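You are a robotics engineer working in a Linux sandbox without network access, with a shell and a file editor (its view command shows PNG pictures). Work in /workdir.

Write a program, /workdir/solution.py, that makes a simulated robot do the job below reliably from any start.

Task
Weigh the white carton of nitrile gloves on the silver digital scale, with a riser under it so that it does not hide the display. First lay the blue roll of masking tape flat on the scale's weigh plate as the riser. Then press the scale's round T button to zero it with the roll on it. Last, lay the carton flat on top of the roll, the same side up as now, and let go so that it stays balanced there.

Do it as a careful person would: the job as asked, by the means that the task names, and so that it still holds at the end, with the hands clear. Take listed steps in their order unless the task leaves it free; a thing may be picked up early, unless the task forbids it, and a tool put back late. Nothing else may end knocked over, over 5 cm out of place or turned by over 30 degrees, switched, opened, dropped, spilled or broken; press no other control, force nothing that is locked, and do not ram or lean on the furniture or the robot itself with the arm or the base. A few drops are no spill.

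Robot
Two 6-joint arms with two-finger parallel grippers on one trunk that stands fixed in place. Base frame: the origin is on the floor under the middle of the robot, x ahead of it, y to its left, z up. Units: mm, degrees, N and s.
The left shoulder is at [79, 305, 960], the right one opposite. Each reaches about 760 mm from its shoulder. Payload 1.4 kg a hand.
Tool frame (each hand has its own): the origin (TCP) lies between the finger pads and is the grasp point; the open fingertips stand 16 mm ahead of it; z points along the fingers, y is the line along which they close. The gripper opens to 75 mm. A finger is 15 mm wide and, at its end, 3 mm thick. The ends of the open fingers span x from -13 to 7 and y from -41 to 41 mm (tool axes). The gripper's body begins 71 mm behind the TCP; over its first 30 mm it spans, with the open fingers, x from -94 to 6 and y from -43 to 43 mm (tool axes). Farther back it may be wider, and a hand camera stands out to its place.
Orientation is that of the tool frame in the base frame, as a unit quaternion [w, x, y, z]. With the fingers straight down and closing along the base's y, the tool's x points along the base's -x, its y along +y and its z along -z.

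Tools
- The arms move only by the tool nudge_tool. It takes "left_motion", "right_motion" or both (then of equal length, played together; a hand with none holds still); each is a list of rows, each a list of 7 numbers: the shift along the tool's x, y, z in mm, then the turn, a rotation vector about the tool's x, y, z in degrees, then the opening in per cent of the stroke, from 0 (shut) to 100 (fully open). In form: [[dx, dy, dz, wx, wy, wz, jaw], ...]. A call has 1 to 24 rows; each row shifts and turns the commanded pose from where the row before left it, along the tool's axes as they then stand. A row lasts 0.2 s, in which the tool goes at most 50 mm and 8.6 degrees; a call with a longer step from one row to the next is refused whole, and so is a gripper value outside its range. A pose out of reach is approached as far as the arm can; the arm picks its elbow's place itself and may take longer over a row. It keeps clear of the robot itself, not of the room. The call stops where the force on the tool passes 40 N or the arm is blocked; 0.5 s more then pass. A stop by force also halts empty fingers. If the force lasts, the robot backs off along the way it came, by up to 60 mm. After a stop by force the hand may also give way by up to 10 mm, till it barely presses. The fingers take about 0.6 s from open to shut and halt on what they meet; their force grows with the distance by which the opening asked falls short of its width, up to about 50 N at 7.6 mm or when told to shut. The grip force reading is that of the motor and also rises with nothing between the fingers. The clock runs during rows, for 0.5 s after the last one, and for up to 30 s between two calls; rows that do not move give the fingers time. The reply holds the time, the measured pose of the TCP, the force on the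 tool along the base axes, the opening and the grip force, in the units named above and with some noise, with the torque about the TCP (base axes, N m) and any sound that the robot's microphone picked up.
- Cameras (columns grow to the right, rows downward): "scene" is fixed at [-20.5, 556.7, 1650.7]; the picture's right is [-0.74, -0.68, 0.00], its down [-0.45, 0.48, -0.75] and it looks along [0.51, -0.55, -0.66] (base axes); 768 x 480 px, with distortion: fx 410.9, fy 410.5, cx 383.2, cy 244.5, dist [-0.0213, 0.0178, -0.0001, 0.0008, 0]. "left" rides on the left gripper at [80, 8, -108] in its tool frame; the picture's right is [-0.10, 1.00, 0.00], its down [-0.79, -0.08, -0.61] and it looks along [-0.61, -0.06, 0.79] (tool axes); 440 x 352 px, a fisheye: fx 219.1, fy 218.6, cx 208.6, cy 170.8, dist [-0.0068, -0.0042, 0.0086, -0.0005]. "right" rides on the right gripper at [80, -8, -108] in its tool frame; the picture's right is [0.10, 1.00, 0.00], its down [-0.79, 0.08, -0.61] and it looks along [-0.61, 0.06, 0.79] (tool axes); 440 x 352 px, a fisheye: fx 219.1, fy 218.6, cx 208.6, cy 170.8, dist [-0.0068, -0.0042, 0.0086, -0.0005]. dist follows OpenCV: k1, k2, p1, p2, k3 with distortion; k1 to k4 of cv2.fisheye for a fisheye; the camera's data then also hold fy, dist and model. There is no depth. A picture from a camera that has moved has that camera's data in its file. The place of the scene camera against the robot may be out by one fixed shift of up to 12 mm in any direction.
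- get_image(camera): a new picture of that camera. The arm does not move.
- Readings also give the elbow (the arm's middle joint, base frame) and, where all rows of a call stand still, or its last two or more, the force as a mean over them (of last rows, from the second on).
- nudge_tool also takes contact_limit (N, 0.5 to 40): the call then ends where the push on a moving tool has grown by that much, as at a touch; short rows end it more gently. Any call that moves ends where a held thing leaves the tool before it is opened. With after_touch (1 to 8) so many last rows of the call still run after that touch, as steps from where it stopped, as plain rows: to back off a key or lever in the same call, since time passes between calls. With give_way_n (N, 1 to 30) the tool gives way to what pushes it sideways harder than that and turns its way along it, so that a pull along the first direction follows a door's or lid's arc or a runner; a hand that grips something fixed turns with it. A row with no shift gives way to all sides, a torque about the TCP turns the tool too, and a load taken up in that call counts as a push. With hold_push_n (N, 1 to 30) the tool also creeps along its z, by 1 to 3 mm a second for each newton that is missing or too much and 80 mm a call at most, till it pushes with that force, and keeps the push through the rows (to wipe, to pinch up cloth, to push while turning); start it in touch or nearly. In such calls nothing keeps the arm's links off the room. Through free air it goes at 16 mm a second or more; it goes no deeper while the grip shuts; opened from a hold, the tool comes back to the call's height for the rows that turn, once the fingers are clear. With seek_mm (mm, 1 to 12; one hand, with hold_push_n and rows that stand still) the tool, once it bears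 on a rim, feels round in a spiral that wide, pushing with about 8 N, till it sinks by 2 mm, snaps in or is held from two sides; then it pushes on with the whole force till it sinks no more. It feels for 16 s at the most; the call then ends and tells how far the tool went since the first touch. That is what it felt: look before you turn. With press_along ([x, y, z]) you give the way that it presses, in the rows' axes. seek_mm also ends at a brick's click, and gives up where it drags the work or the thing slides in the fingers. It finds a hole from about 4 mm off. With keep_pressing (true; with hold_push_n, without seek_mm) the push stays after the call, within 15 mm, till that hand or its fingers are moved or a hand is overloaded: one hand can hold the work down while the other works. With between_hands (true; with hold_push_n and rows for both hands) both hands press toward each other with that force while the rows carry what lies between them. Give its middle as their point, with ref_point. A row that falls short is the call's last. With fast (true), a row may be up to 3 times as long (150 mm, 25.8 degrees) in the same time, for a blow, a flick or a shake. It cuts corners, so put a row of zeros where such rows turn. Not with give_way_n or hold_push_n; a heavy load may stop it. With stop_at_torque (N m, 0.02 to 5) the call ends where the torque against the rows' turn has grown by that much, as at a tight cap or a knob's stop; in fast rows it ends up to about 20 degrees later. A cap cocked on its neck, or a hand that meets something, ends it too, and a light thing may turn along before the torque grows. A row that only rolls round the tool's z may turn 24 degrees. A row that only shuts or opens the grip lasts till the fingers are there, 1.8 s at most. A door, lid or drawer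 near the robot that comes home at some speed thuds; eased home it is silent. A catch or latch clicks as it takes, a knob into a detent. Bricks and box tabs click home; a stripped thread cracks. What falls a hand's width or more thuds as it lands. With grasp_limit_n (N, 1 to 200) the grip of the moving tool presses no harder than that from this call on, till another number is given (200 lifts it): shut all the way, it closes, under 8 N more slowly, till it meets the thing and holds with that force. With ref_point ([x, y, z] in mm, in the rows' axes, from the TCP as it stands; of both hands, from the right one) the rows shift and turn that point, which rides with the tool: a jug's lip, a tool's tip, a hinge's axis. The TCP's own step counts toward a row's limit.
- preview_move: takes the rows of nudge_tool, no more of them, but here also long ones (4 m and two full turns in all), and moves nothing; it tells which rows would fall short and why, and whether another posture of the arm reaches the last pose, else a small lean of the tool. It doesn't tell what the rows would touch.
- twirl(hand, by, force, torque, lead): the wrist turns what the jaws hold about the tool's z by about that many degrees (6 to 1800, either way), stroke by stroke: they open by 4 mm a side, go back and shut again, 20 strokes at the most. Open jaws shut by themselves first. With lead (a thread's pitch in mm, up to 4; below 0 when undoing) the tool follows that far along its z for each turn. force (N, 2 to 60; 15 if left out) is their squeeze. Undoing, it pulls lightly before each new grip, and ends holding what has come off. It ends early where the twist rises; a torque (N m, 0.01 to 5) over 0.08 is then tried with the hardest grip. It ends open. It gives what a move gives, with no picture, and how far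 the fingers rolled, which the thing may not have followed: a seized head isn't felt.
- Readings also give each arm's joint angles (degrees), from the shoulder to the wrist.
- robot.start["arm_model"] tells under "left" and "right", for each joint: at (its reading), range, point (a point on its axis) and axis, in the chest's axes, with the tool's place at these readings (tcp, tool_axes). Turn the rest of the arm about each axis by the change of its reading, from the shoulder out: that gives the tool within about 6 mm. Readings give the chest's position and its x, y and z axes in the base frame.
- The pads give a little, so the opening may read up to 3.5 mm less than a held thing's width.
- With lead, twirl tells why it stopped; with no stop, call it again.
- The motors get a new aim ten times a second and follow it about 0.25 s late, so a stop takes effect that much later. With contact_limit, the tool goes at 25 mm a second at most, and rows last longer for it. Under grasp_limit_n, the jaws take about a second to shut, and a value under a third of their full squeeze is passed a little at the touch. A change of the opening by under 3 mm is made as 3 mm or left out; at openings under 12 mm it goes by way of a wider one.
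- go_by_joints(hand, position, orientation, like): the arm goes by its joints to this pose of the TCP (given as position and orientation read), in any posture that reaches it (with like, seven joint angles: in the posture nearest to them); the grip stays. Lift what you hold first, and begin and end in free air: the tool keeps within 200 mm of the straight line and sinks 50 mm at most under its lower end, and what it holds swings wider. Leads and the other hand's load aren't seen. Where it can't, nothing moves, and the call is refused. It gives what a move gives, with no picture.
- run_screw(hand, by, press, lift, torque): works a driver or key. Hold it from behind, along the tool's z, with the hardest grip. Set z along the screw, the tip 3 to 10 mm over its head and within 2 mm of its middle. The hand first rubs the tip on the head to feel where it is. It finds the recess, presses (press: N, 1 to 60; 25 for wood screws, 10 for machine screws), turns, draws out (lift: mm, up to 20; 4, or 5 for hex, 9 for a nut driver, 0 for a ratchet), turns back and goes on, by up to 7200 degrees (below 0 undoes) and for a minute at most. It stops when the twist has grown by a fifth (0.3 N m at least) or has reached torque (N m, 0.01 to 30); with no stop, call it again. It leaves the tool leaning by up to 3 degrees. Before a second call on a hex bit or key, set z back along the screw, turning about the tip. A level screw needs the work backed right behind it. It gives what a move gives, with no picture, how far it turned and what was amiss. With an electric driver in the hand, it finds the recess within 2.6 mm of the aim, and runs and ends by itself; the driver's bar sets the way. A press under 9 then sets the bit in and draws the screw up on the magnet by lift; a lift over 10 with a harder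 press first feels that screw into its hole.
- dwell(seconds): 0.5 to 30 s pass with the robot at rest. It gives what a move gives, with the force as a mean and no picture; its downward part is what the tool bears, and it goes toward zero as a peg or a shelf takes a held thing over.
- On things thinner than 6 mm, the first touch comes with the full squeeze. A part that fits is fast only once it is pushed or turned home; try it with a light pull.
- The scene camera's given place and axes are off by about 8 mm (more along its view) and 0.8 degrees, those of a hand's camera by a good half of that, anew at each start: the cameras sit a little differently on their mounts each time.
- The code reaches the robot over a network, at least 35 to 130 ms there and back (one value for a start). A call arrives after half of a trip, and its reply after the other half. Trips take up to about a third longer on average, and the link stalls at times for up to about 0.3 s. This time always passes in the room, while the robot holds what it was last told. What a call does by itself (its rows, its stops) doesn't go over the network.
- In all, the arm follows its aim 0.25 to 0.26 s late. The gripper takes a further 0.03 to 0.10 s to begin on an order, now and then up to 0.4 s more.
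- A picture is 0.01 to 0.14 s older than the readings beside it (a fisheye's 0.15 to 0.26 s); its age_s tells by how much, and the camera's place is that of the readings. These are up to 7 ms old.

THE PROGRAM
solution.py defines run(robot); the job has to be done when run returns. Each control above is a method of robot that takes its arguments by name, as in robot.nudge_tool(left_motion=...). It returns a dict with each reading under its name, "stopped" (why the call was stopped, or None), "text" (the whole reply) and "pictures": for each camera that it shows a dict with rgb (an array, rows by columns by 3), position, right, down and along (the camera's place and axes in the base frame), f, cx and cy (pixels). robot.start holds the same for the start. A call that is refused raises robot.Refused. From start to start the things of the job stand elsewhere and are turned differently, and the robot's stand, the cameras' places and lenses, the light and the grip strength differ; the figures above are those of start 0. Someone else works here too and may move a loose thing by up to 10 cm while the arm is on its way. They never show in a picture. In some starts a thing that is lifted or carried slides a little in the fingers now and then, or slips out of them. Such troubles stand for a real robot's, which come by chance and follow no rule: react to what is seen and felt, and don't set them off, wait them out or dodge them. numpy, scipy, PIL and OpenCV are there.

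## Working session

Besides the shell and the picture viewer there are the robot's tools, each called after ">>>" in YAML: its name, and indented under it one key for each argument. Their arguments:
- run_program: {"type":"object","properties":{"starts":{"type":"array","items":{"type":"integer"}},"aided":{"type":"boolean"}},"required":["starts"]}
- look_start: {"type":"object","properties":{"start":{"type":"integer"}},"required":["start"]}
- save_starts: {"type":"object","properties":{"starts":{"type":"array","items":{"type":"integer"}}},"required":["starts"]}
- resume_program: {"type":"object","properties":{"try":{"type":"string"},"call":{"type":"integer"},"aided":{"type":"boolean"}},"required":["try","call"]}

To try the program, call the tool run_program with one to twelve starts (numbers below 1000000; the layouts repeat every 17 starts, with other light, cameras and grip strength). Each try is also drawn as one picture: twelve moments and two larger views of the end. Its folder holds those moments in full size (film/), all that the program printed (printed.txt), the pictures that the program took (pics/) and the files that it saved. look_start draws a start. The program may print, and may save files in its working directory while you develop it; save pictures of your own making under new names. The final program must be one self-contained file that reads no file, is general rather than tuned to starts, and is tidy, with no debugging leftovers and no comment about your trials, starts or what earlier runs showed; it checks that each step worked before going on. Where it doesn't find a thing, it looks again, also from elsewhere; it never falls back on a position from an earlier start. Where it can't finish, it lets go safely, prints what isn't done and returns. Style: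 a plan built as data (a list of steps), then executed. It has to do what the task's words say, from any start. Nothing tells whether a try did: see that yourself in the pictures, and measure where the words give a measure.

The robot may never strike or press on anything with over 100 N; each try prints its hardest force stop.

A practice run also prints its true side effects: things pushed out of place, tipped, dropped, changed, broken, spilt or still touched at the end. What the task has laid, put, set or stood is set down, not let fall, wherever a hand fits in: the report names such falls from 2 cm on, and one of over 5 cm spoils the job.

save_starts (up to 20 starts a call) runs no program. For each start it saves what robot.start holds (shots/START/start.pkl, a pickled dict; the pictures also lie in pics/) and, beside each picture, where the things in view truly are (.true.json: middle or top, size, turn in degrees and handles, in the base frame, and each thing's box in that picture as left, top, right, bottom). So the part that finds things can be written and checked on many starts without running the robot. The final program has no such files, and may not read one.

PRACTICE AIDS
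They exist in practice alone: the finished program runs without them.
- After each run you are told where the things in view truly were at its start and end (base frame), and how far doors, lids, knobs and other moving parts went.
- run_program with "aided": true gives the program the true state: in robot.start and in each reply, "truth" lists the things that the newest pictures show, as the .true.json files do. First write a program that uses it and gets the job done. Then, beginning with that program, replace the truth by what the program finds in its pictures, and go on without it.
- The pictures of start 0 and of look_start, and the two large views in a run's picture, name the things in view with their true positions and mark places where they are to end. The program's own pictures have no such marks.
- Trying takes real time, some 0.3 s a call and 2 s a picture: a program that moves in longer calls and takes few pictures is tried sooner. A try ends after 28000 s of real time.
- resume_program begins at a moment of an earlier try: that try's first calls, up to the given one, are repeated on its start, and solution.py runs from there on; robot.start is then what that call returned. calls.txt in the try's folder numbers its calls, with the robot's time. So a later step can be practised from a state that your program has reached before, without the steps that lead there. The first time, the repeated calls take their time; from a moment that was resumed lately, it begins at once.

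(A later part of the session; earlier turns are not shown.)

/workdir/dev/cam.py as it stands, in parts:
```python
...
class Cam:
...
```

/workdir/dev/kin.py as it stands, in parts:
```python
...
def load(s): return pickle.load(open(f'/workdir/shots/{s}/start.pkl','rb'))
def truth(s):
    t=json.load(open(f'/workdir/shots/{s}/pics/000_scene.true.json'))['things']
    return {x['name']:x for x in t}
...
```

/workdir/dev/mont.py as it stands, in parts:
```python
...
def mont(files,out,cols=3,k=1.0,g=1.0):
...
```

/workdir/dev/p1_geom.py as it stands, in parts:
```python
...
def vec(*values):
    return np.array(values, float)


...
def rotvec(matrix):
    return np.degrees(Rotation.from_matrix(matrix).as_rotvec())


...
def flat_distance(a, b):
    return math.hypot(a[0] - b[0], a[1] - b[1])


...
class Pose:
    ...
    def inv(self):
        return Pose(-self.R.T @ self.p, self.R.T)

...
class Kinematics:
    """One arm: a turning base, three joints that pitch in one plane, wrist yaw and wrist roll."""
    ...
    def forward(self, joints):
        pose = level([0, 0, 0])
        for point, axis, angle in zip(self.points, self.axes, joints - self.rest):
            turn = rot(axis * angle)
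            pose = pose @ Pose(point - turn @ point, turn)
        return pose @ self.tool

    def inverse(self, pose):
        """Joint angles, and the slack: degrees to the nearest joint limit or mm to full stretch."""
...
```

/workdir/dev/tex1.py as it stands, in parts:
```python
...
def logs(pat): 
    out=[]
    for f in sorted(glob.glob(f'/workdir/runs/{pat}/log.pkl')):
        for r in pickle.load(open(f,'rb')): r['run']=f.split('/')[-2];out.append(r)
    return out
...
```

```bash
cd /workdir; cat dev/cam.py dev/tex1.py dev/tex2.py dev/kin.py dev/mont.py dev/mock.py dev/guard.py dev/lib1.py; cat dev/words.txt
```

```text
import numpy as np, cv2
from scipy.spatial.transform import Rotation as Rot
class Cam:
    def __init__(s,p):
        s.rgb=p.get('rgb');s.t=np.array(p['position'],float)
        s.R=Rot.from_matrix(np.array([p['right'],p['down'],p['along']]).T).as_matrix()
        s.K=np.array([[p['f'],0,p['cx']],[0,p.get('fy',p['f']),p['cy']],[0,0,1]]);s.D=np.array(p['dist'],float);s.fish=p['model']=='fisheye'
    def proj(s,P):
        c=(np.asarray(P,float)-s.t)@s.R
        x,y,z=c[...,0],c[...,1],c[...,2]
        if s.fish:
            r=np.hypot(x,y)+1e-9;th=np.arctan2(r,z);t2=th*th;k=s.D
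            m=th*(1+t2*(k[0]+t2*(k[1]+t2*(k[2]+t2*k[3]))))/r;u,v=x*m,y*m
        else:
            x=x/z;y=y/z;r2=x*x+y*y;k=s.D;m=1+r2*(k[0]+r2*(k[1]+r2*k[4]))
            u=x*m+2*k[2]*x*y+k[3]*(r2+2*x*x);v=y*m+k[2]*(r2+2*y*y)+2*k[3]*x*y
        return np.stack([s.K[0,0]*u+s.K[0,2],s.K[1,1]*v+s.K[1,2]],-1)
    def ray(s,uv):
        uv=np.asarray(uv,float).reshape(-1,1,2)
        n=(cv2.fisheye.undistortPoints(uv,s.K,s.D) if s.fish else cv2.undistortPoints(uv,s.K,s.D)).reshape(-1,2)
        d=np.c_[n,np.ones(len(n))]@s.R.T
        return d/np.linalg.norm(d,axis=1)[:,None]
def boxpts(c,size,yaw=0,n=30):
    R=Rot.from_euler('z',yaw,degrees=True).as_matrix();h=np.array(size)/2;out=[]
    for ax in range(3):
        o=[a for a in range(3) if a!=ax]
        for a in(-1,1):
            for b in(-1,1):
                P=np.zeros((n,3));P[:,ax]=np.linspace(-1,1,n);P[:,o[0]]=a;P[:,o[1]]=b;out.append((P*h)@R.T+c)
    return out
def circ(c,r,n=60):
    a=np.linspace(0,2*np.pi,n);return np.c_[r*np.cos(a),r*np.sin(a),0*a]+c
def draw(cam,lines,k=2,col=(255,0,255),im=None):
    if im is None: im=cv2.resize(cam.rgb,None,fx=k,fy=k,interpolation=cv2.INTER_CUBIC)
    for L in lines:
        uv=(cam.proj(L)+.5)*k-.5
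        cv2.polylines(im,[np.round(np.clip(uv,-5000,5000)*8).astype(np.int32)],False,col,1,cv2.LINE_AA,3)
    return im
def truelines(T):
    L=[]
    for t in T:
        if t['name']=='masking tape':
            for dz in(-12.5,12.5): L.append(circ(np.array(t['centre'])+[0,0,dz],56))
        if t['name'] in('digital scale','box of nitrile gloves'): L+=boxpts(t['centre'],t['size'],t['yaw'])
        if t['name']=='digital scale tare button': L.append(circ(t['handles'][0],8))
    return L
from cam import *;from p1_geom import *;import pickle,glob
from mont import mont
from kin import load,truth
def logs(pat): 
    out=[]
    for f in sorted(glob.glob(f'/workdir/runs/{pat}/log.pkl')):
        for r in pickle.load(open(f,'rb')): r['run']=f.split('/')[-2];out.append(r)
    return out
def warp(c,P,img,xs,ys):
    X,Y=np.meshgrid(xs,ys);uv=c.proj(P(np.stack([X,Y,0*X],-1))).astype(np.float32)
    return cv2.remap(img,uv[...,0],uv[...,1],cv2.INTER_CUBIC,borderMode=cv2.BORDER_CONSTANT,borderValue=0),uv
def pert(P,v): return Pose(P.p+v[:3],rot(v[3:])@P.R)
SIDE=np.array([[0,-1,0],[0,0,1],[-1,0,0]],float).T
if __name__=='__main__':
    L=logs('003*');r=L[-2];c=Cam(r['pictures']['right'])
    P0=Pose(vec(529,-270,1098),SIDE)
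    uv=(np.array([[43,155],[460,160],[122,990],[372,1005]])+.5)/5-.5+[150,30];X=np.array([[-107.5,-33,0],[-107.5,33,0],[107.5,-33,0],[107.5,33,0]])
    s=least_squares(lambda v:(c.proj(pert(P0,v)(X))-uv).ravel(),np.zeros(6));print(s.x.round(1),s.fun.round(1))
    P=pert(P0,s.x)
    xs=np.arange(-120,120.1,.5);ys=np.arange(45,-45.1,-.5)
    im,_=warp(c,P,c.rgb,xs,ys);np.save('side0.npy',im)
    ims=[cv2.resize(im,None,fx=2,fy=2)]
    for s_ in (2,13,4):
        c=Cam(load(s_)['pictures']['scene']);b=truth(s_)['box of nitrile gloves']['centre']
        im,_=warp(c,Pose(vec(*b)+[0,0,33],rot_z(-90)),c.rgb,np.arange(-120,120.1,.5),np.arange(80,-80.1,-.5));ims.append(im)
    mont([ims[0],np.hstack(ims[1:3])],'../pics/z.png',1)
from tex1 import *
xs=np.arange(-120,120.1,.5);ys=np.arange(45,-45.1,-.5)
im0=np.load('side0.npy').astype(np.float32)
X,Y=np.meshgrid(xs,ys);inside=((abs(X)<104)&(abs(Y)<31.8)).astype(np.float32)
def ink(red,m):
    white=cv2.GaussianBlur(cv2.dilate(red*m,np.ones((25,25))),(0,0),5)+1
    return np.clip(1-red/white,0,1)
T=ink(im0[...,0],inside)
def valid(c,uv):
    u,v=uv[...,0],uv[...,1]
    return ((u>2)&(u<437)&(v>2)&(v<255)&(np.hypot(u-208,v-171)<225)&~((v>135)&((u<165)|(u>255)))).astype(np.float32)
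def bp(a,m,s):
    g=lambda a,s:cv2.GaussianBlur(a*m,(0,0),s)/(cv2.GaussianBlur(m,(0,0),s)+1e-6)
    return (g(a,s)-g(a,4*s+4))*m
def align(c,P,T):
    red=c.rgb[...,0].astype(np.float32)
    best=(-1,None)
    for d in range(-40,41,10):
        Q=P.shifted(vec(d,0,0));w,uv=warp(c,Q,red,np.arange(-170,170.1,2),np.arange(95,-95.1,-2))
        t=cv2.resize(-T[24:-24,24:300],None,fx=.25,fy=.25,interpolation=cv2.INTER_AREA)
        r=cv2.matchTemplate(cv2.GaussianBlur(w,(0,0),1),cv2.GaussianBlur(t,(0,0),1),cv2.TM_CCOEFF_NORMED)[:,:60];_,m,_,l=cv2.minMaxLoc(r)
        if m>best[0]: best=(m,Q.shifted(Q.R@[l[0]*2-170+108-.75,95-l[1]*2-33+.75,0]))
    P=best[1]
    for s,k in((3,4),(1.5,3),(1,2),(.7,1)):
        w,uv=warp(c,P,red,xs[::k],ys[::k]);m=valid(c,uv)*inside[::k,::k];t=bp(-cv2.GaussianBlur(T,(0,0),k/2)[::k,::k],m,s);t/=np.linalg.norm(t)
        rb=cv2.GaussianBlur(red,(0,0),k/2)
        def f(v):
            w=bp(warp(c,pert(P,v),rb,xs[::k],ys[::k])[0],m,s);return np.r_[(w/np.linalg.norm(w)-t)[m>0],v[3:]*(.01 if k>2 else .001)]
        def J(v): return np.array([(f(v+e*.3)-f(v-e*.3))/.6 for e in np.eye(6)]).T
        r=least_squares(f,np.zeros(6),J,max_nfev=10);P=pert(P,r.x)
    return P,1-r.cost,best[0]
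L=[r for r in logs('00[34]*') if r['tag']=='carton']
for it in range(2):
    acc=0;wt=0;out=[]
    for r in L:
        c=Cam(r['pictures']['right']);b=[t for t in r['truth'] if t['name'].startswith('box')][0]
        P0=Pose(vec(*b['centre']),rot_z(b['yaw']+90))@Pose(vec(-61,0,0),SIDE)
        P,sc,s0=align(c,P0,T)
        st=r['state'];q=st['right_orientation'];H=Pose(vec(*st['right_position']),Rotation.from_quat([*q[1:],q[0]]).as_matrix())
        Ht=P0@P.inv()@H
        if it: print(r['run'],'%.2f %.2f'%(sc,s0),'true-read',(Ht.p-H.p).round(1),rotvec(Ht.R@H.R.T).round(1),np.round(st['right_joint angles']))
        out.append((r['run'],st,Ht))
        if sc>.8:
            w,uv=warp(c,P,c.rgb[...,0].astype(np.float32),xs,ys);m=valid(c,uv)
            res=np.linalg.norm(np.gradient(uv,axis=0),axis=-1)*np.linalg.norm(np.gradient(uv,axis=1),axis=-1)
            a=ink(w,m*inside);ww=cv2.erode(m,np.ones((7,7)))*res**2;acc=acc+ww*a;wt=wt+ww
    T=(acc/(wt+1e-9)).astype(np.float32)
np.save('sideT.npy',T);pickle.dump(out,open('cartonposes.pkl','wb'))
im=cv2.cvtColor(cv2.resize((255-255*T).astype('uint8'),None,fx=3,fy=3),cv2.COLOR_GRAY2RGB)
cv2.rectangle(im,(76,73),(1366,469),(255,0,0),1)
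mont([im],'../pics/z.png',1)
import numpy as np, pickle, json
from scipy.spatial.transform import Rotation as Rot
IDX=[0,1,3,4,5,6]
class Kin:
    def __init__(s,start,hand):
        m=start['arm_model'][hand]
        c=np.array(start['chest position']);A=np.array(start['chest axes']).T
        s.q0=np.array(m['at'])[IDX]; s.rng=np.array(m['range'])[IDX]
        s.p=np.array(m['point'])[IDX]@A.T+c; s.a=np.array(m['axis'])[IDX]@A.T
        s.a/=np.linalg.norm(s.a,axis=1)[:,None]
        s.t0=A@np.array(m['tcp'])+c; s.R0=Rot.from_matrix(A@np.array(m['tool_axes']).T).as_matrix()
    def fk(s,q,full=False):
        R=np.eye(3);t=np.zeros(3);P=[];A=[]
        for i in range(6):
            P.append(R@s.p[i]+t);A.append(R@s.a[i])
            th=np.radians(q[i]-s.q0[i]);k=s.a[i]
            K=np.array([[0,-k[2],k[1]],[k[2],0,-k[0]],[-k[1],k[0],0]])
            Ri=np.eye(3)+np.sin(th)*K+(1-np.cos(th))*K@K
            t=t+R@(s.p[i]-Ri@s.p[i]);R=R@Ri
        if full: return R@s.t0+t,R@s.R0,np.array(P),np.array(A)
        return R@s.t0+t,R@s.R0
    def ik(s,p,R,q=None,it=60,margin=0):
        q=s.q0.copy() if q is None else np.array(q,float)
        for _ in range(it):
            t,Rc,P,A=s.fk(q,True)
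            e=np.r_[p-t,200*Rot.from_matrix(R@Rc.T).as_rotvec()]
            if np.linalg.norm(e)<0.2:break
            J=np.r_[np.cross(A,t-P).T,200*A.T]
            dq=np.degrees(np.linalg.solve(J.T@J+100*np.eye(6),J.T@e))
            dq*=min(1,20/np.abs(dq).max())
            q=np.clip(q+dq,s.rng[:,0]+margin,s.rng[:,1]-margin)
        return q,np.linalg.norm(e)
def load(s): return pickle.load(open(f'/workdir/shots/{s}/start.pkl','rb'))
def truth(s):
    t=json.load(open(f'/workdir/shots/{s}/pics/000_scene.true.json'))['things']
    return {x['name']:x for x in t}
def down_pose(az,tilt):
    # fingers tilted from straight down toward azimuth az; closing axis level
    R0=np.diag([-1.,1,-1])
    return Rot.from_euler('z',az,degrees=True).as_matrix()@Rot.from_euler('y',-tilt,degrees=True).as_matrix()@R0
import sys
from PIL import Image, ImageDraw
import numpy as np, os
def mont(files,out,cols=3,k=1.0,g=1.0):
    ims=[]
    for f in files:
        im=Image.open(f).convert('RGB') if isinstance(f,str) else Image.fromarray(f)
        if g!=1: im=Image.fromarray((255*(np.asarray(im)/255.)**g).astype('uint8'))
        im=im.resize((int(im.width*k),int(im.height*k)),Image.LANCZOS)
        if isinstance(f,str): ImageDraw.Draw(im).text((2,2),os.path.basename(f),fill='yellow')
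        ims.append(im)
    w=max(i.width for i in ims);h=max(i.height for i in ims)
    W=Image.new('RGB',(w*cols,h*((len(ims)+cols-1)//cols)))
    for i,im in enumerate(ims): W.paste(im,((i%cols)*w,(i//cols)*h))
    W.save(out)
if __name__=='__main__':
    mont(sys.argv[4:],'/workdir/pics/z.png',int(sys.argv[1]),float(sys.argv[2]),float(sys.argv[3]))
"""Dry run: ideal arms, start pictures only. Catches crashes and endless loops."""
import sys,pickle,json,copy,importlib.util,os,time
sys.path.insert(0,'/workdir/dev')
from p1_geom import *
class Refused(Exception): pass
class Mock:
    Refused=Refused
    def __init__(s,n):
        s.start=pickle.load(open(f'/workdir/shots/{n}/start.pkl','rb'));s.calls=0
        s.start['truth']=json.load(open(f'/workdir/shots/{n}/pics/000_scene.true.json'))['things']
        s.st={k:v for k,v in s.start.items() if k not in('pictures','arm_model')};s.k={h:Kinematics(s.start,h) for h in('left','right')}
    def nudge_tool(s,left_motion=None,right_motion=None,**kw):
        s.calls+=1
        for h,rows in(('left',left_motion),('right',right_motion)):
            if rows is None: continue
            assert 1<=len(rows)<=24;json.dumps(rows)
            q=s.st[h+'_orientation'];P=Pose(vec(*s.st[h+'_position']),Rotation.from_quat([*q[1:],q[0]]).as_matrix());worst=99
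            for r in rows:
                assert np.linalg.norm(r[:3])<=50 and np.linalg.norm(r[3:6])<=8.6 and 0<=r[6]<=100,r
                P=P@Pose(vec(*r[:3]),rot(r[3:6]));worst=min(worst,s.k[h].slack(P))
            if worst<0: print('MOCK: out of reach',h,P.p.round(),round(worst,1))
            q=Rotation.from_matrix(P.R).as_quat();s.st[h+'_position']=list(P.p);s.st[h+'_orientation']=[q[3],*q[:3]];s.st[h+'_gripper_width']=rows[-1][6]*.75
            s.st[h+'_joint angles']=list(np.insert(s.k[h].inverse(P)[0],2,0));s.st['t']+=.5+.2*len(rows)
        return dict(s.st,pictures={})
    def dwell(s,seconds): return dict(s.st,pictures={})
    def get_image(s,camera): s.calls+=1;return dict(stopped=None,text='',pictures={camera:s.start['pictures'][camera]},truth=s.start['truth'])
if __name__=='__main__':
    os.chdir('/tmp')
    for n in sys.argv[1:]:
        sp=importlib.util.spec_from_file_location('sol','/workdir/solution.py');m=importlib.util.module_from_spec(sp);sys.modules['sol']=m;sp.loader.exec_module(m)
        r=Mock(int(n));t=time.time();m.run(r);print('MOCK done',n,r.calls,'calls %.1fs'%(time.time()-t))


import os as _os, threading as _threading, signal as _signal
_inner_run = run
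def run(robot):
    def _late(*a): raise TimeoutError('watchdog')
    try:
        _signal.signal(_signal.SIGALRM, _late); _signal.alarm(600)
    except Exception as e: print('no alarm', e)
    t = _threading.Timer(660, lambda: _os._exit(3)); t.daemon = True; t.start()
    try: _inner_run(robot)
    finally:
        t.cancel()
        try: _signal.alarm(0)
        except Exception: pass

import pickle
def q2R(q): return Rotation.from_quat([q[1],q[2],q[3],q[0]]).as_matrix()
LOG=[]
class Arm:
    def __init__(s,robot,hand,state):
        s.robot=robot;s.hand=hand;s.state=state;s.kin=Kinematics(robot.start,hand);s.jaw=100
    def get(s,k): return s.state[s.hand+'_'+k]
    @property
    def pose(s): return Pose(vec(*s.get('position')),q2R(s.get('orientation')))
    def path(s,goal,joints=False,step=40,turn=7):
        a=s.pose
        if joints:
            qa,qb=s.kin.inverse(a)[0],s.kin.inverse(goal)[0]
            f=lambda t:s.kin.forward(qa+t*(qb-qa))
        else:
            w=rotvec(goal.R@a.R.T)
            f=lambda t:Pose(a.p+t*(goal.p-a.p),rot(w*t)@a.R)
        n=1
        for _ in range(60):
            P=[a]+[f(i/n) for i in range(1,n)]+[goal]
            D=[x.inv()@y for x,y in zip(P,P[1:])]
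            if all(np.linalg.norm(d.p)<=step and np.linalg.norm(rotvec(d.R))<=turn for d in D): return [[*map(float,d.p),*map(float,rotvec(d.R)),s.jaw] for d in D]
            n+=1
    def send(s,rows,**kw):
        for i in range(0,len(rows),24):
            r=s.robot.nudge_tool(**{s.hand+'_motion':rows[i:i+24]},**kw);s.state.clear();s.state.update(r)
            if r['stopped']: break
        return r
    def move(s,goal=None,jaw=None,joints=False,step=40,turn=7,still=0,**kw):
        goal=goal or s.pose
        if jaw is not None: s.jaw=jaw
        sl=s.kin.slack(goal)
        r=s.send(s.path(goal,joints,step,turn)+[[0,0,0,0,0,0,s.jaw]]*still,**kw)
        m=s.pose
        print(s.hand,'to',goal.p.round(1),'sl %.0f'%sl,'err',(m.p-goal.p).round(1),rotvec(m.R@goal.R.T).round(1),'F',s.get('contact_force'),s.get('wrist_torque'),'w',s.get('gripper_width'),s.get('finger_force'),r['stopped'],[k+str(v) for k,v in r.items() if 'reach' in k],'t',r['t'])
        return r
def snap(robot,cam,state,tag=''):
    r=robot.get_image(camera=cam);r['tag']=tag;r['cam']=cam;r['state']={k:v for k,v in state.items() if k not in('pictures','truth')};LOG.append(r);return r
def save():
    pickle.dump(LOG,open('log.pkl','wb'))
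def things(r): return {t['name']:t for t in r['truth']}
def rise(a):
    p=a.pose;sg=1 if a.hand=='left' else -1
    if p.p[2]<1000: a.move(Pose(vec(p.p[0],p.p[1],1010),p.R))
    a.move(Pose(vec(330,sg*340,1130),attitude(0,35)),joints=True)
PRODUCT = """
            ..                .
           .##.              ##+ .++                    ..    .++
.#+    +#.  ++   ..          +#. .##                 .+####+  .##
+##+   ##.      .##.          .  .##                +#######. .##
+###+  ##.  ++ .####+ .++++. .+. .##   .+##+       .##+.  .+  .##   .+##+  .++   .++  ++#+.   .+##+.
+####+.##.  ## .####+ .####+ +#+ .##  .#####+      +##.       .##  +###### .##.  ##. ######. .###++
+########.  ##  .##.  .###.  +#+ .##  ##+  ##+     +##    ..  .##  ##+ .##+ +#+ .## +##  +#+++##+.
+##+#####.  ##  .##.  .##.   +#+ .##..###++##+     +##    +#+ .## .##.  +## .##.+#+ +##++##+..####+
+##..####.  ##. .##.  .##.   +#+ .##..###++++.     .##.   +#+ .## .##.  +#+  #####  +##....   ..+##+
+##  .###.  ##. .##+  .##.   +#+ .##. +##....       +##+.+##+ .##  ##+.+##+  +###+  .##+...  ..++##+
+##   .##.  ##.  +###..##.   +#+ .##. .######       .+######. .##  .#####+    ###.   +#####. +####+.
.+.    .+   .+   .+++  ++.   .+.  ++    .+++.         .++++.   ++    +++.     .+.     ..+..   ....
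"""
BRAND = """
                                         .+.
.+   ++                           .#.    .#+
.#+ .#+  ..     ..    .           .#.     .
 +#+#+  +###. .###+ .###+  +####. .#..## .#.
  ###. +#+.##.+#..   ..+#. +#++#+ .#+##. .#.
  +#+  +#  +#..###. .++##+ +#  ## .###+  .#.
  .#.  +#. +#. ..##.+#.+#+ +#  ## .####. .#.
  .#.  .####+ +###+ +#+##+ +#  ## .#..## .#.
   .     ...   ...   ..... ..  ..  .  ... ..
"""
```

View /workdir/start0/pics/000_scene.png

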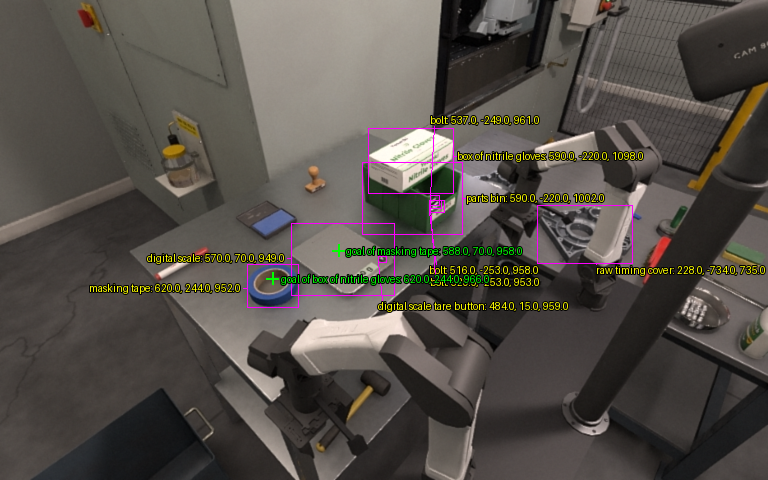

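```bash
cd /workdir/dev; cat ../shots/0/pics/000_scene.true.json | head -c 3000; echo; cat e2.py; cat t5.py t6.py; nproc; free -g; python3 -c "
import pickle
L=pickle.load(open('../runs/004_start3/log.pkl','rb'))
for r in L: print(r['tag'],r['cam'],[t['name'] for t in r['truth']])
"
```

```text
{"time_s": 0.0, "things": [{"name": "masking tape", "centre": [620.0, 244.0, 952.0], "size": [112.0, 112.0, 25.0], "yaw": 101.0, "tilt": 0, "foot_top_z": [940.0, 965.0], "box": [247, 264, 298, 307]}, {"name": "digital scale pan", "top": [588.0, 70.0, 958.0], "size": [146.0, 140.0], "yaw": -90.0}, {"name": "digital scale tare button", "centre": [484.0, 15.0, 959.0], "handles": [[484.0, 15.0, 961.0]], "moves": "slides", "axis": [0.0, 0.0, -1.0], "now": -0.0, "shut_open": [0.0, 2.0], "box": [378, 256, 386, 262]}, {"name": "box of nitrile gloves", "centre": [590.0, -220.0, 1098.0], "size": [215.0, 122.0, 66.0], "yaw": -90.0, "tilt": 0, "foot_top_z": [1065.0, 1131.0], "box": [368, 128, 453, 193]}, {"name": "bolt", "centre": [516.0, -253.0, 958.0], "size": [58.0, 20.0, 17.0], "yaw": 82.0, "tilt": 4, "foot_top_z": [948.0, 969.0], "box": [429, 200, 444, 212]}, {"name": "bolt", "centre": [529.0, -253.0, 953.0], "size": [58.0, 20.0, 17.0], "yaw": 95.0, "tilt": 0, "foot_top_z": [944.0, 961.0], "box": [430, 200, 441, 208]}, {"name": "bolt", "centre": [537.0, -249.0, 961.0], "size": [58.0, 20.0, 17.0], "yaw": 78.0, "tilt": 69, "foot_top_z": [939.0, 982.0], "box": [430, 195, 439, 205]}, {"name": "parts bin", "centre": [590.0, -220.0, 1002.0], "size": [150.0, 235.0, 125.0], "yaw": -90.0, "tilt": 0, "foot_top_z": [940.0, 1065.0], "handles": [[476.0, -220.0, 1005.0]], "box": [362, 162, 462, 234]}, {"name": "raw timing cover", "centre": [228.0, -734.0, 735.0], "size": [358.0, 325.0, 30.0], "yaw":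 -93.0, "tilt": 0, "foot_top_z": [720.0, 750.0], "box": [537, 205, 632, 263]}, {"name": "digital scale", "centre": [570.0, 70.0, 949.0], "size": [170.0, 220.0, 18.0], "yaw": -90.0, "tilt": 0, "foot_top_z": [940.0, 958.0], "box": [291, 223, 394, 295]}]}
def run(robot):
    st=dict(robot.start);L=Arm(robot,'left',st);R=Arm(robot,'right',st)
    import builtins
    global print
    print=lambda *a:None
    T=things(robot.start)
    ring=vec(*T['masking tape']['centre']);pan=vec(*T['digital scale pan']['top']);box=vec(*T['box of nitrile gloves']['centre']);btn=pan+[-104,-55,3]
    rise(L);rise(R)
    snap(robot,'scene',st,'ready');snap(robot,'left',st,'ready');snap(robot,'right',st,'ready')
    for tag,c in(('ring',ring),('scale',pan+[0,0,12])):
        az=heading(c-L.kin.base)+(-15 if tag=='ring' else 15);A=attitude(az,44)
        g=Pose(c+47*A[:,1]+[0,0,10],A)
        for back,up in((60,90),(10,50)):
            p=g.shifted(-back*rot_z(az)[:,0]+up*UP)
            while L.kin.slack(p)<2: p=p.shifted(-10*rot_z(heading(c-L.kin.base))[:,0])
            L.move(p,jaw=70,joints=True);snap(robot,'left',st,tag)
    rise(L)
    az=heading(btn-R.kin.base);A=attitude(az,40)
    R.move(Pose(btn+[-110,0,150],A),jaw=0,joints=True);snap(robot,'right',st,'button')
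    R.move(Pose(btn+[-5,0,45],A),jaw=0,joints=True);snap(robot,'right',st,'button')
    R.move(Pose(btn+[-110,0,150],A),jaw=100,joints=True)
    A=attitude(15,86,-90)
    g=Pose(box+[-35,52,0],A)
    R.move(Pose(box+[-170,30,10],attitude(15,80,0)),joints=True)
    for back in(130,65):
        R.move(g.shifted(-back*A[:,2]),joints=True);snap(robot,'right',st,'carton')
    save()
from tex1 import *
S=load(0)
def q2R(q): return Rotation.from_quat([q[1],q[2],q[3],q[0]]).as_matrix()
T=Pose(vec(*S['left_position']),q2R(S['left_orientation']));c=Cam(S['pictures']['left']);c.t=T.inv()(c.t)-[1,3,2];c.R=T.R.T@c.R
def px(u,v): return [(u+.5)/2.5-.5+60,(v+.5)/2.5-.5+120]
for y,pts in((-37.5,[(243,68),(248,95),(249,200),(250,290),(252,365)]),(37.5,[(518,46),(520,90),(531,190),(544,292)])):
    d=c.ray([px(*p) for p in pts]);print((c.t+d*((y-c.t[1])/d[:,1])[:,None]).round(1))
for pts in([(232,66),(203,112),(130,195),(62,270),(48,295)],[(530,43),(568,88),(640,148),(712,212),(745,286)]):
    d=c.ray([px(*p) for p in pts]);print((c.t+d*((7-c.t[0])/d[:,0])[:,None]).round(1).tolist())
T=np.load('sideT.npy');xs=np.arange(-120,120.1,.5);ys=np.arange(45,-45.1,-.5)
for x in(-95,-50,0,50,65,95):
    col=T[:,abs(xs-x)<4].mean(1);w=(abs(ys-31)<2.2);lo=(ys<-20)&(ys>-29)
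    print(x,'top line',(ys[w]*col[w]**3).sum()/(col[w]**3).sum(),'band top',np.interp(.42,np.maximum.accumulate(col[lo]),ys[lo]))
m=(T>.45)&(abs(xs)<100)[None]
for a,b in((-14,8.5),(11,28)):
    mm=m&((ys>a)&(ys<b))[:,None];print(xs[mm.any(0)][[0,-1]],ys[mm.any(1)][[0,-1]])
import numpy as np,cv2
T=np.load('sideT.npy')
def word(x0,x1,y0,y1,c):
    nx,ny=round((x1-x0)/c),round((y1-y0)/c);k=6
    X,Y=np.meshgrid(x0+(np.arange(nx*k)+.5)*c/k,y1-(np.arange(ny*k)+.5)*c/k)
    w=1-0.00008*X;Xo=X/w+.7;Yo=Y/w-.003*X
    a=cv2.remap(T,((Xo+120)*2).astype('f4'),((45-Yo)*2).astype('f4'),cv2.INTER_LINEAR)
    lo=np.where((X>-72)&(X<-35),.25,.1);a=np.clip((a-lo)/(.72-lo),0,1);a=np.clip((a-.5)*1.5+.5,0,1)
    a=a.reshape(ny,k,nx,k).mean((1,3))
    return '\n'.join(''.join(' .+#'[int(round(v*3))] for v in r).rstrip() for r in a)
a=word(-87.5,87.5,-12.25,8.75,1.75);b=word(-38.5,38.5,10.5,26.25,1.75)
open('words.txt','w').write(f'PRODUCT = """\n{a}\n"""\nBRAND = """\n{b}\n"""\n');print(open('words.txt').read())
2
               total        used        free      shared  buff/cache   available
Mem:               3           0           3           0           0           3
Swap:              0           0           0
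ready scene ['masking tape', 'digital scale pan', 'digital scale tare button', 'box of nitrile gloves', 'bolt', 'bolt', 'bolt', 'bolt', 'bolt', 'bolt', 'bolt', 'parts bin', 'bolt', 'digital scale', 'bolt']
ready left ['masking tape', 'digital scale pan', 'digital scale tare button', 'box of nitrile gloves', 'bolt', 'bolt', 'bolt', 'bolt', 'bolt', 'bolt', 'bolt', 'parts bin', 'bolt', 'digital scale', 'bolt']
ready right ['masking tape', 'digital scale pan', 'digital scale tare button', 'box of nitrile gloves', 'bolt', 'bolt', 'bolt', 'bolt', 'bolt', 'bolt', 'bolt', 'parts bin', 'bolt', 'digital scale', 'bolt', 'bolt']
ring left ['masking tape', 'digital scale pan', 'digital scale tare button', 'box of nitrile gloves', 'bolt', 'digital scale', 'bolt', 'bolt', 'bolt', 'bolt', 'bolt', 'bolt', 'parts bin', 'bolt', 'bolt', 'bolt']
ring left ['masking tape', 'digital scale pan', 'digital scale tare button', 'box of nitrile gloves', 'digital scale', 'bolt', 'bolt', 'bolt', 'bolt', 'bolt', 'bolt', 'bolt', 'parts bin', 'marker pen', 'bolt', 'bolt']
scale left ['masking tape', 'digital scale pan', 'digital scale tare button', 'box of nitrile gloves', 'digital scale', 'bolt', 'bolt', 'bolt', 'bolt', 'ink pad', 'bolt', 'bolt', 'bolt', 'bolt', 'bolt', 'bolt']
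scale left ['masking tape', 'digital scale pan', 'digital scale tare button', 'box of nitrile gloves', 'digital scale', 'ink pad', 'bolt', 'bolt', 'bolt', 'bolt', 'bolt', 'bolt', 'bolt', 'bolt', 'bolt', 'bolt']
button right ['masking tape', 'digital scale pan', 'digital scale tare button', 'box of nitrile gloves', 'digital scale', 'bolt', 'bolt', 'bolt', 'bolt', 'bolt', 'bolt', 'parts bin', 'bolt', 'bolt', 'bolt', 'bolt']
button right ['masking tape', 'digital scale pan', 'digital scale tare button', 'box of nitrile gloves', 'digital scale', 'bolt', 'parts bin', 'bolt', 'bolt', 'bolt', 'bolt', 'bolt', 'bolt', 'bolt', 'bolt', 'ink pad']
carton right ['masking tape', 'digital scale pan', 'digital scale tare button', 'box of nitrile gloves', 'bolt', 'bolt', 'bolt', 'bolt', 'bolt', 'bolt', 'bolt', 'parts bin', 'bolt', 'bolt', 'bolt', 'bolt']
carton right ['masking tape', 'digital scale pan', 'digital scale tare button', 'box of nitrile gloves', 'bolt', 'bolt', 'bolt', 'bolt', 'bolt', 'bolt', 'bolt', 'parts bin', 'bolt', 'bolt', 'bolt', 'bolt']
```

```bash
cd /workdir/dev; timeout 100 python3 -c "
from tex1 import *
L=logs('004_start3')
mont([r['pictures'][r['cam']]['rgb'] for r in L[1:]],'../pics/z.png',4,1,0.8)
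"
```

```text
(no output)
```

View /workdir/pics/z.png

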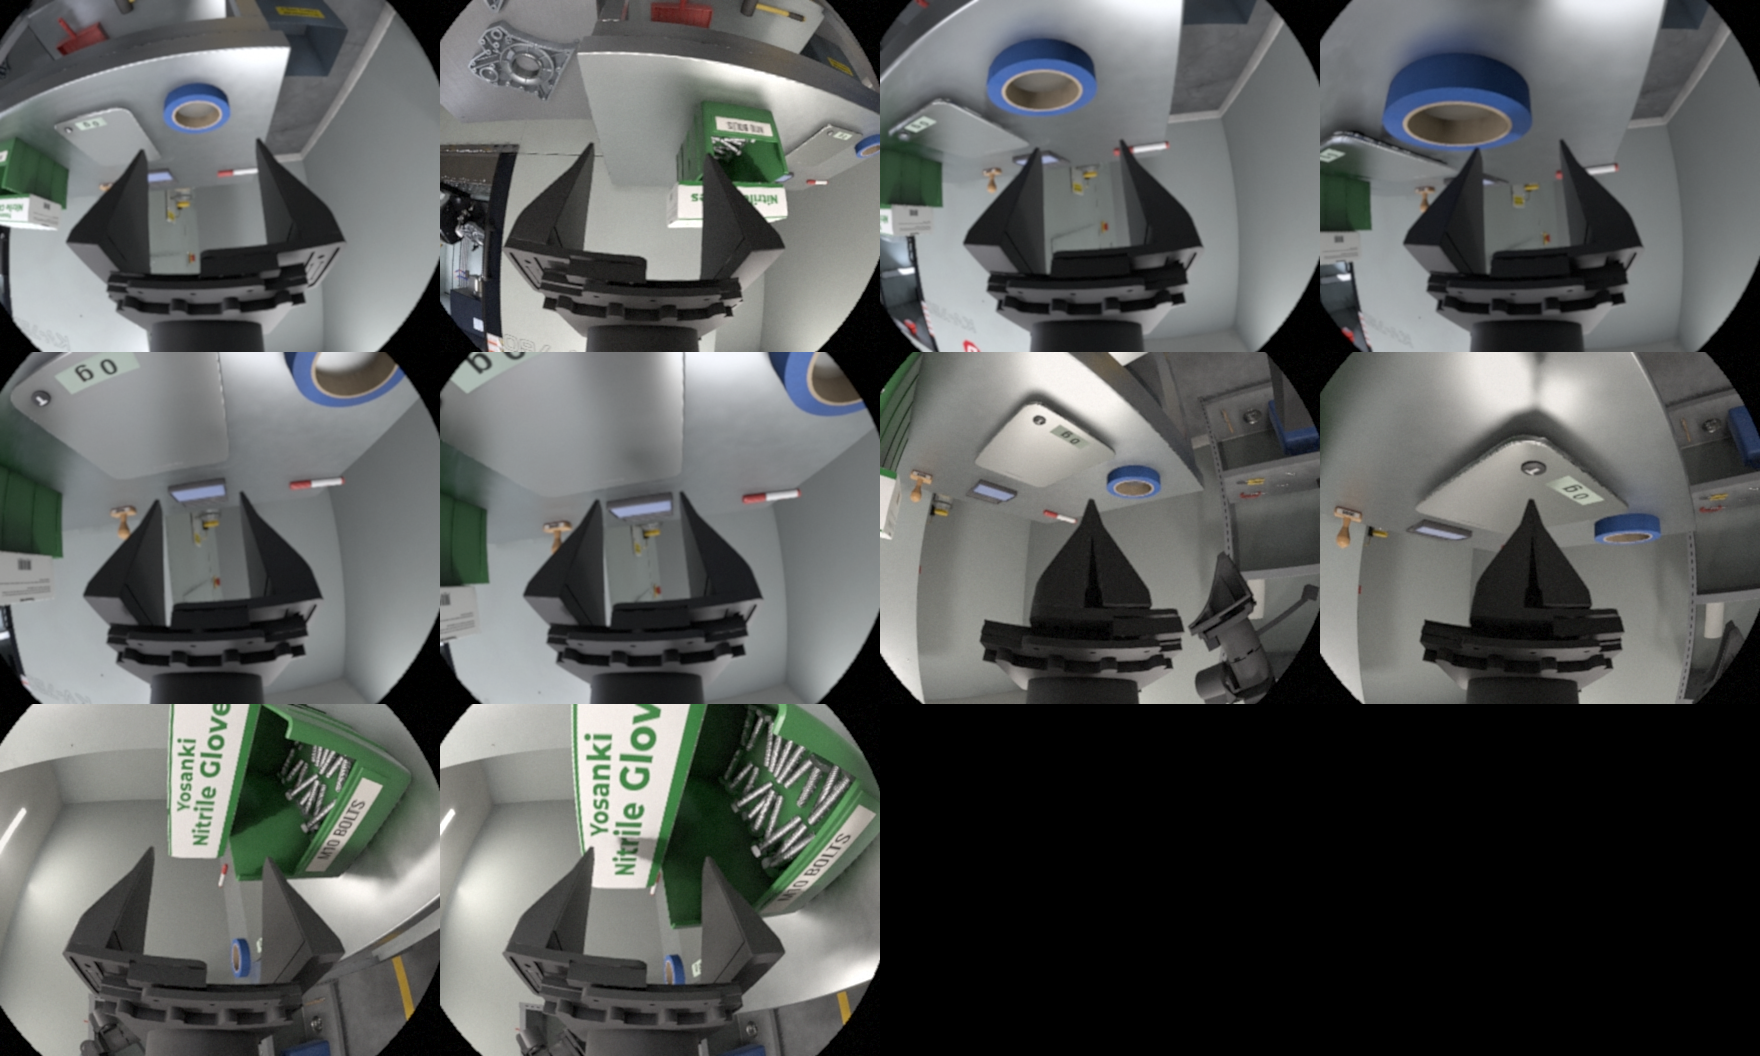

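```bash
cd /workdir/dev; cat e3.py; timeout 100 python3 -c "
from tex1 import *
for s in range(17):
    T=truth(s);S=load(s);K={h:Kinematics(S,h) for h in('left','right')}
    r=vec(*T['masking tape']['centre']);p=vec(*T['digital scale pan']['top']);b=vec(*T['box of nitrile gloves']['centre'])
    f=lambda x:'%4.0f %4.0f (L%3.0f R%3.0f)'%(x[0],x[1],flat_distance(x,K['left'].base),flat_distance(x,K['right'].base))
    print(s,'ring',f(r),'pan',f(p),'box',f(b),T['box of nitrile gloves']['yaw'])
print(K['left'].range,K['left'].rest,K['left'].base)
q=vec(*S['left_joint angles'])[Kinematics.JOINTS];print(K['left'].forward(q).p,S['left_position'])
for r in logs('004_start3')[3:]:
    h=r['cam'];st=r['state'];K=Kinematics(load(3),h);q=vec(*st[h+'_joint angles'])[Kinematics.JOINTS];o=st[h+'_orientation'];H=Pose(vec(*st[h+'_position']),Rotation.from_quat([*o[1:],o[0]]).as_matrix())
    F=K.forward(q);c=Cam(r['pictures'][h]);print((F.p-H.p).round(1),rotvec(F.R@H.R.T).round(2),(K.inverse(H)[0]-q).round(2),H.inv()(c.t).round(1),o)
"
```

```text
def run(robot):
    st=dict(robot.start);R=Arm(robot,'right',st);k=R.kin
    cmd=[R.pose];rec=[]
    def go(P,tag,n=1,jaw=100,still=0):
        a=cmd[0];qa,qb=k.inverse(a)[0],k.inverse(P)[0]
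        for _ in range(60):
            Ps=[a]+[k.forward(qa+i/n*(qb-qa)) for i in range(1,n)]+[P]
            D=[x.inv()@y for x,y in zip(Ps,Ps[1:])]
            if all(np.linalg.norm(d.p)<=40 and np.linalg.norm(rotvec(d.R))<=7 for d in D):break
            n+=1
        R.send([[*map(float,d.p),*map(float,rotvec(d.R)),jaw] for d in D]+[[0,0,0,0,0,0,jaw]]*still);cmd[0]=P
        rec.append((tag,qb,k.inverse(R.pose)[0],dict((a,b) for a,b in st.items() if a not in('pictures','truth'))))
    go(Pose(vec(292,-377,1010),cmd[0].R),'up')
    for name,P in(('A',Pose(vec(480,-100,1200),attitude(15,86,-90))),('B',Pose(vec(560,-60,1050),attitude(25,44)))):
        go(Pose(vec(330,-200,1200),attitude(0,55)),'via')
        go(P,name);go(P,name+' still',still=5);go(P,name+' jaw',jaw=0,still=3);go(P,name+' jaw',jaw=100,still=3)
        q=k.inverse(P)[0]
        for d in list(np.arange(.4,3.3,.4))+list(np.arange(2.8,-1.7,-.4))+list(np.arange(-1.2,1.7,.4)):
            go(k.forward(q+d*vec(1,-1,1,1,1,1)),name+' step')
        for a in(2,-1.6,1.3,-1,.8,-.6,.4,-.2,0): go(k.forward(q+a*vec(1,-1,1,1,1,1)),name+' dither')
        for i in range(6): go(cmd[0].shifted(-10*cmd[0].R[:,2]),name+' back')
        for i in range(6): go(cmd[0].shifted(10*cmd[0].R[:,2]),name+' fwd')
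    pickle.dump(rec,open('rec.pkl','wb'))
0 ring  620  244 (L563 R781) pan  588   70 (L576 R645) box  590 -220 (L742 R536) -90.0
1 ring  487  403 (L439 R823) pan  588  123 (L557 R677) box  590 -170 (L708 R546) -90.0
2 ring  572  141 (L536 R676) pan  588  -40 (L628 R588) box  590 -270 (L778 R531) -90.0
3 ring  506  324 (L447 R767) pan  588  131 (L554 R681) box  590 -170 (L708 R546) -90.0
4 ring  608  220 (L554 R755) pan  538  -18 (L574 R555) box  540 -320 (L784 R480) -90.0
5 ring  493  200 (L444 R661) pan  515  -10 (L550 R539) box  590 -270 (L778 R531) -90.0
6 ring  618  379 (L564 R879) pan  599   90 (L578 R665) box  690 -170 (L786 R643) -90.0
7 ring  590  191 (L541 R723) pan  526  -10 (L560 R549) box  590 -270 (L778 R531) -90.0
8 ring  569  210 (L517 R721) pan  503  -10 (L541 R529) box  540 -270 (L745 R481) -90.0
9 ring  622  190 (L572 R746) pan  581  -60 (L633 R573) box  640 -320 (L849 R580) -90.0
10 ring  555  234 (L499 R728) pan  538  -22 (L576 R553) box  540 -320 (L784 R480) -90.0
11 ring  577  254 (L519 R758) pan  588  -10 (L612 R602) box  690 -270 (L850 R631) -90.0
12 ring  582  263 (L523 R768) pan  538   72 (L530 R606) box  540 -220 (L708 R487) -90.0
13 ring  595  299 (L535 R803) pan  610   90 (L589 R674) box  690 -170 (L786 R643) -90.0
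14 ring  711  111 (L678 R770) pan  676 -160 (L769 R632) box  640 -420 (L924 R592) -90.0
15 ring  506  216 (L454 R682) pan  551  -10 (L581 R570) box  640 -270 (L813 R581) -90.0
16 ring  573  248 (L516 R751) pan  688   42 (L679 R715) box  690 -270 (L850 R631) -90.0
[[-148.  173.]
 [ -88.  118.]
 [   2.  175.]
 [ -88.   88.]
 [   2.  178.]
 [-118.  118.]] [ -0.27   7.82 118.18  53.62  90.4   -0.16] [ 59.9 299.9 919.2]
[306.89131678 302.45998346 885.5979492 ] [306.8, 302.5, 885.5]
[-0.2 -0.4 -0.3] [-0.1   0.07  0.05] [-0.02  0.01 -0.05 -0.02  0.01 -0.11] [  79.7    7.3 -107.2] [0.382, 0.095, 0.919, -0.035]
[ 0.2 -0.2  0.4] [-0.06 -0.18 -0.01] [ 0.02  0.09 -0.11  0.19  0.09 -0.05] [  79.6    7.9 -107. ] [0.372, 0.1, 0.922, -0.04]
[-0.1  0.1  0.4] [ 0.1  -0.01 -0.08] [-0.01  0.    0.1  -0.11 -0.02  0.11] [  79.4    7.4 -107.4] [0.377, 0.022, 0.926, -0.011]
[-0.2  0.  -0.1] [0.06 0.05 0.06] [-0.03 -0.04  0.07 -0.11 -0.1  -0.04] [  78.5    6.9 -107.6] [0.374, 0.021, 0.927, -0.01]
[0.3 0.  0.3] [-0.01 -0.06 -0.06] [ 0.   -0.16  0.33 -0.2  -0.08 -0.01] [  80.6   -7.6 -107.7] [0.331, -0.334, 0.874, 0.123]
[0.1 0.2 0.2] [-0.06 -0.03  0.03] [-0.03 -0.18  0.37 -0.27 -0.05  0.05] [  80.6   -8.1 -107.2] [0.326, -0.331, 0.878, 0.12]
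[ 0.1 -0.  -0.1] [-0.07  0.1  -0.08] [-0.01 -0.03  0.12 -0.27 -0.09 -0.03] [  80.2   -6.7 -108.1] [-0.547, 0.573, -0.445, 0.417]
[ 0.4 -0.2  0.2] [-0.02  0.05 -0.14] [ 0.01 -0.05  0.17 -0.23 -0.13 -0.04] [  80.    -6.8 -108.1] [-0.536, 0.584, -0.446, 0.415]
```

```bash
cd /workdir/dev; timeout 100 python3 -c "
from tex1 import *
L=[r for r in logs('00[34]*') if r['tag']=='button']
print(len(L))
mont([r['pictures'][r['cam']]['rgb'][0:200,60:380] for r in L[:12]],'../pics/z.png',4,1.5,0.8)
"
```

```text
14
```

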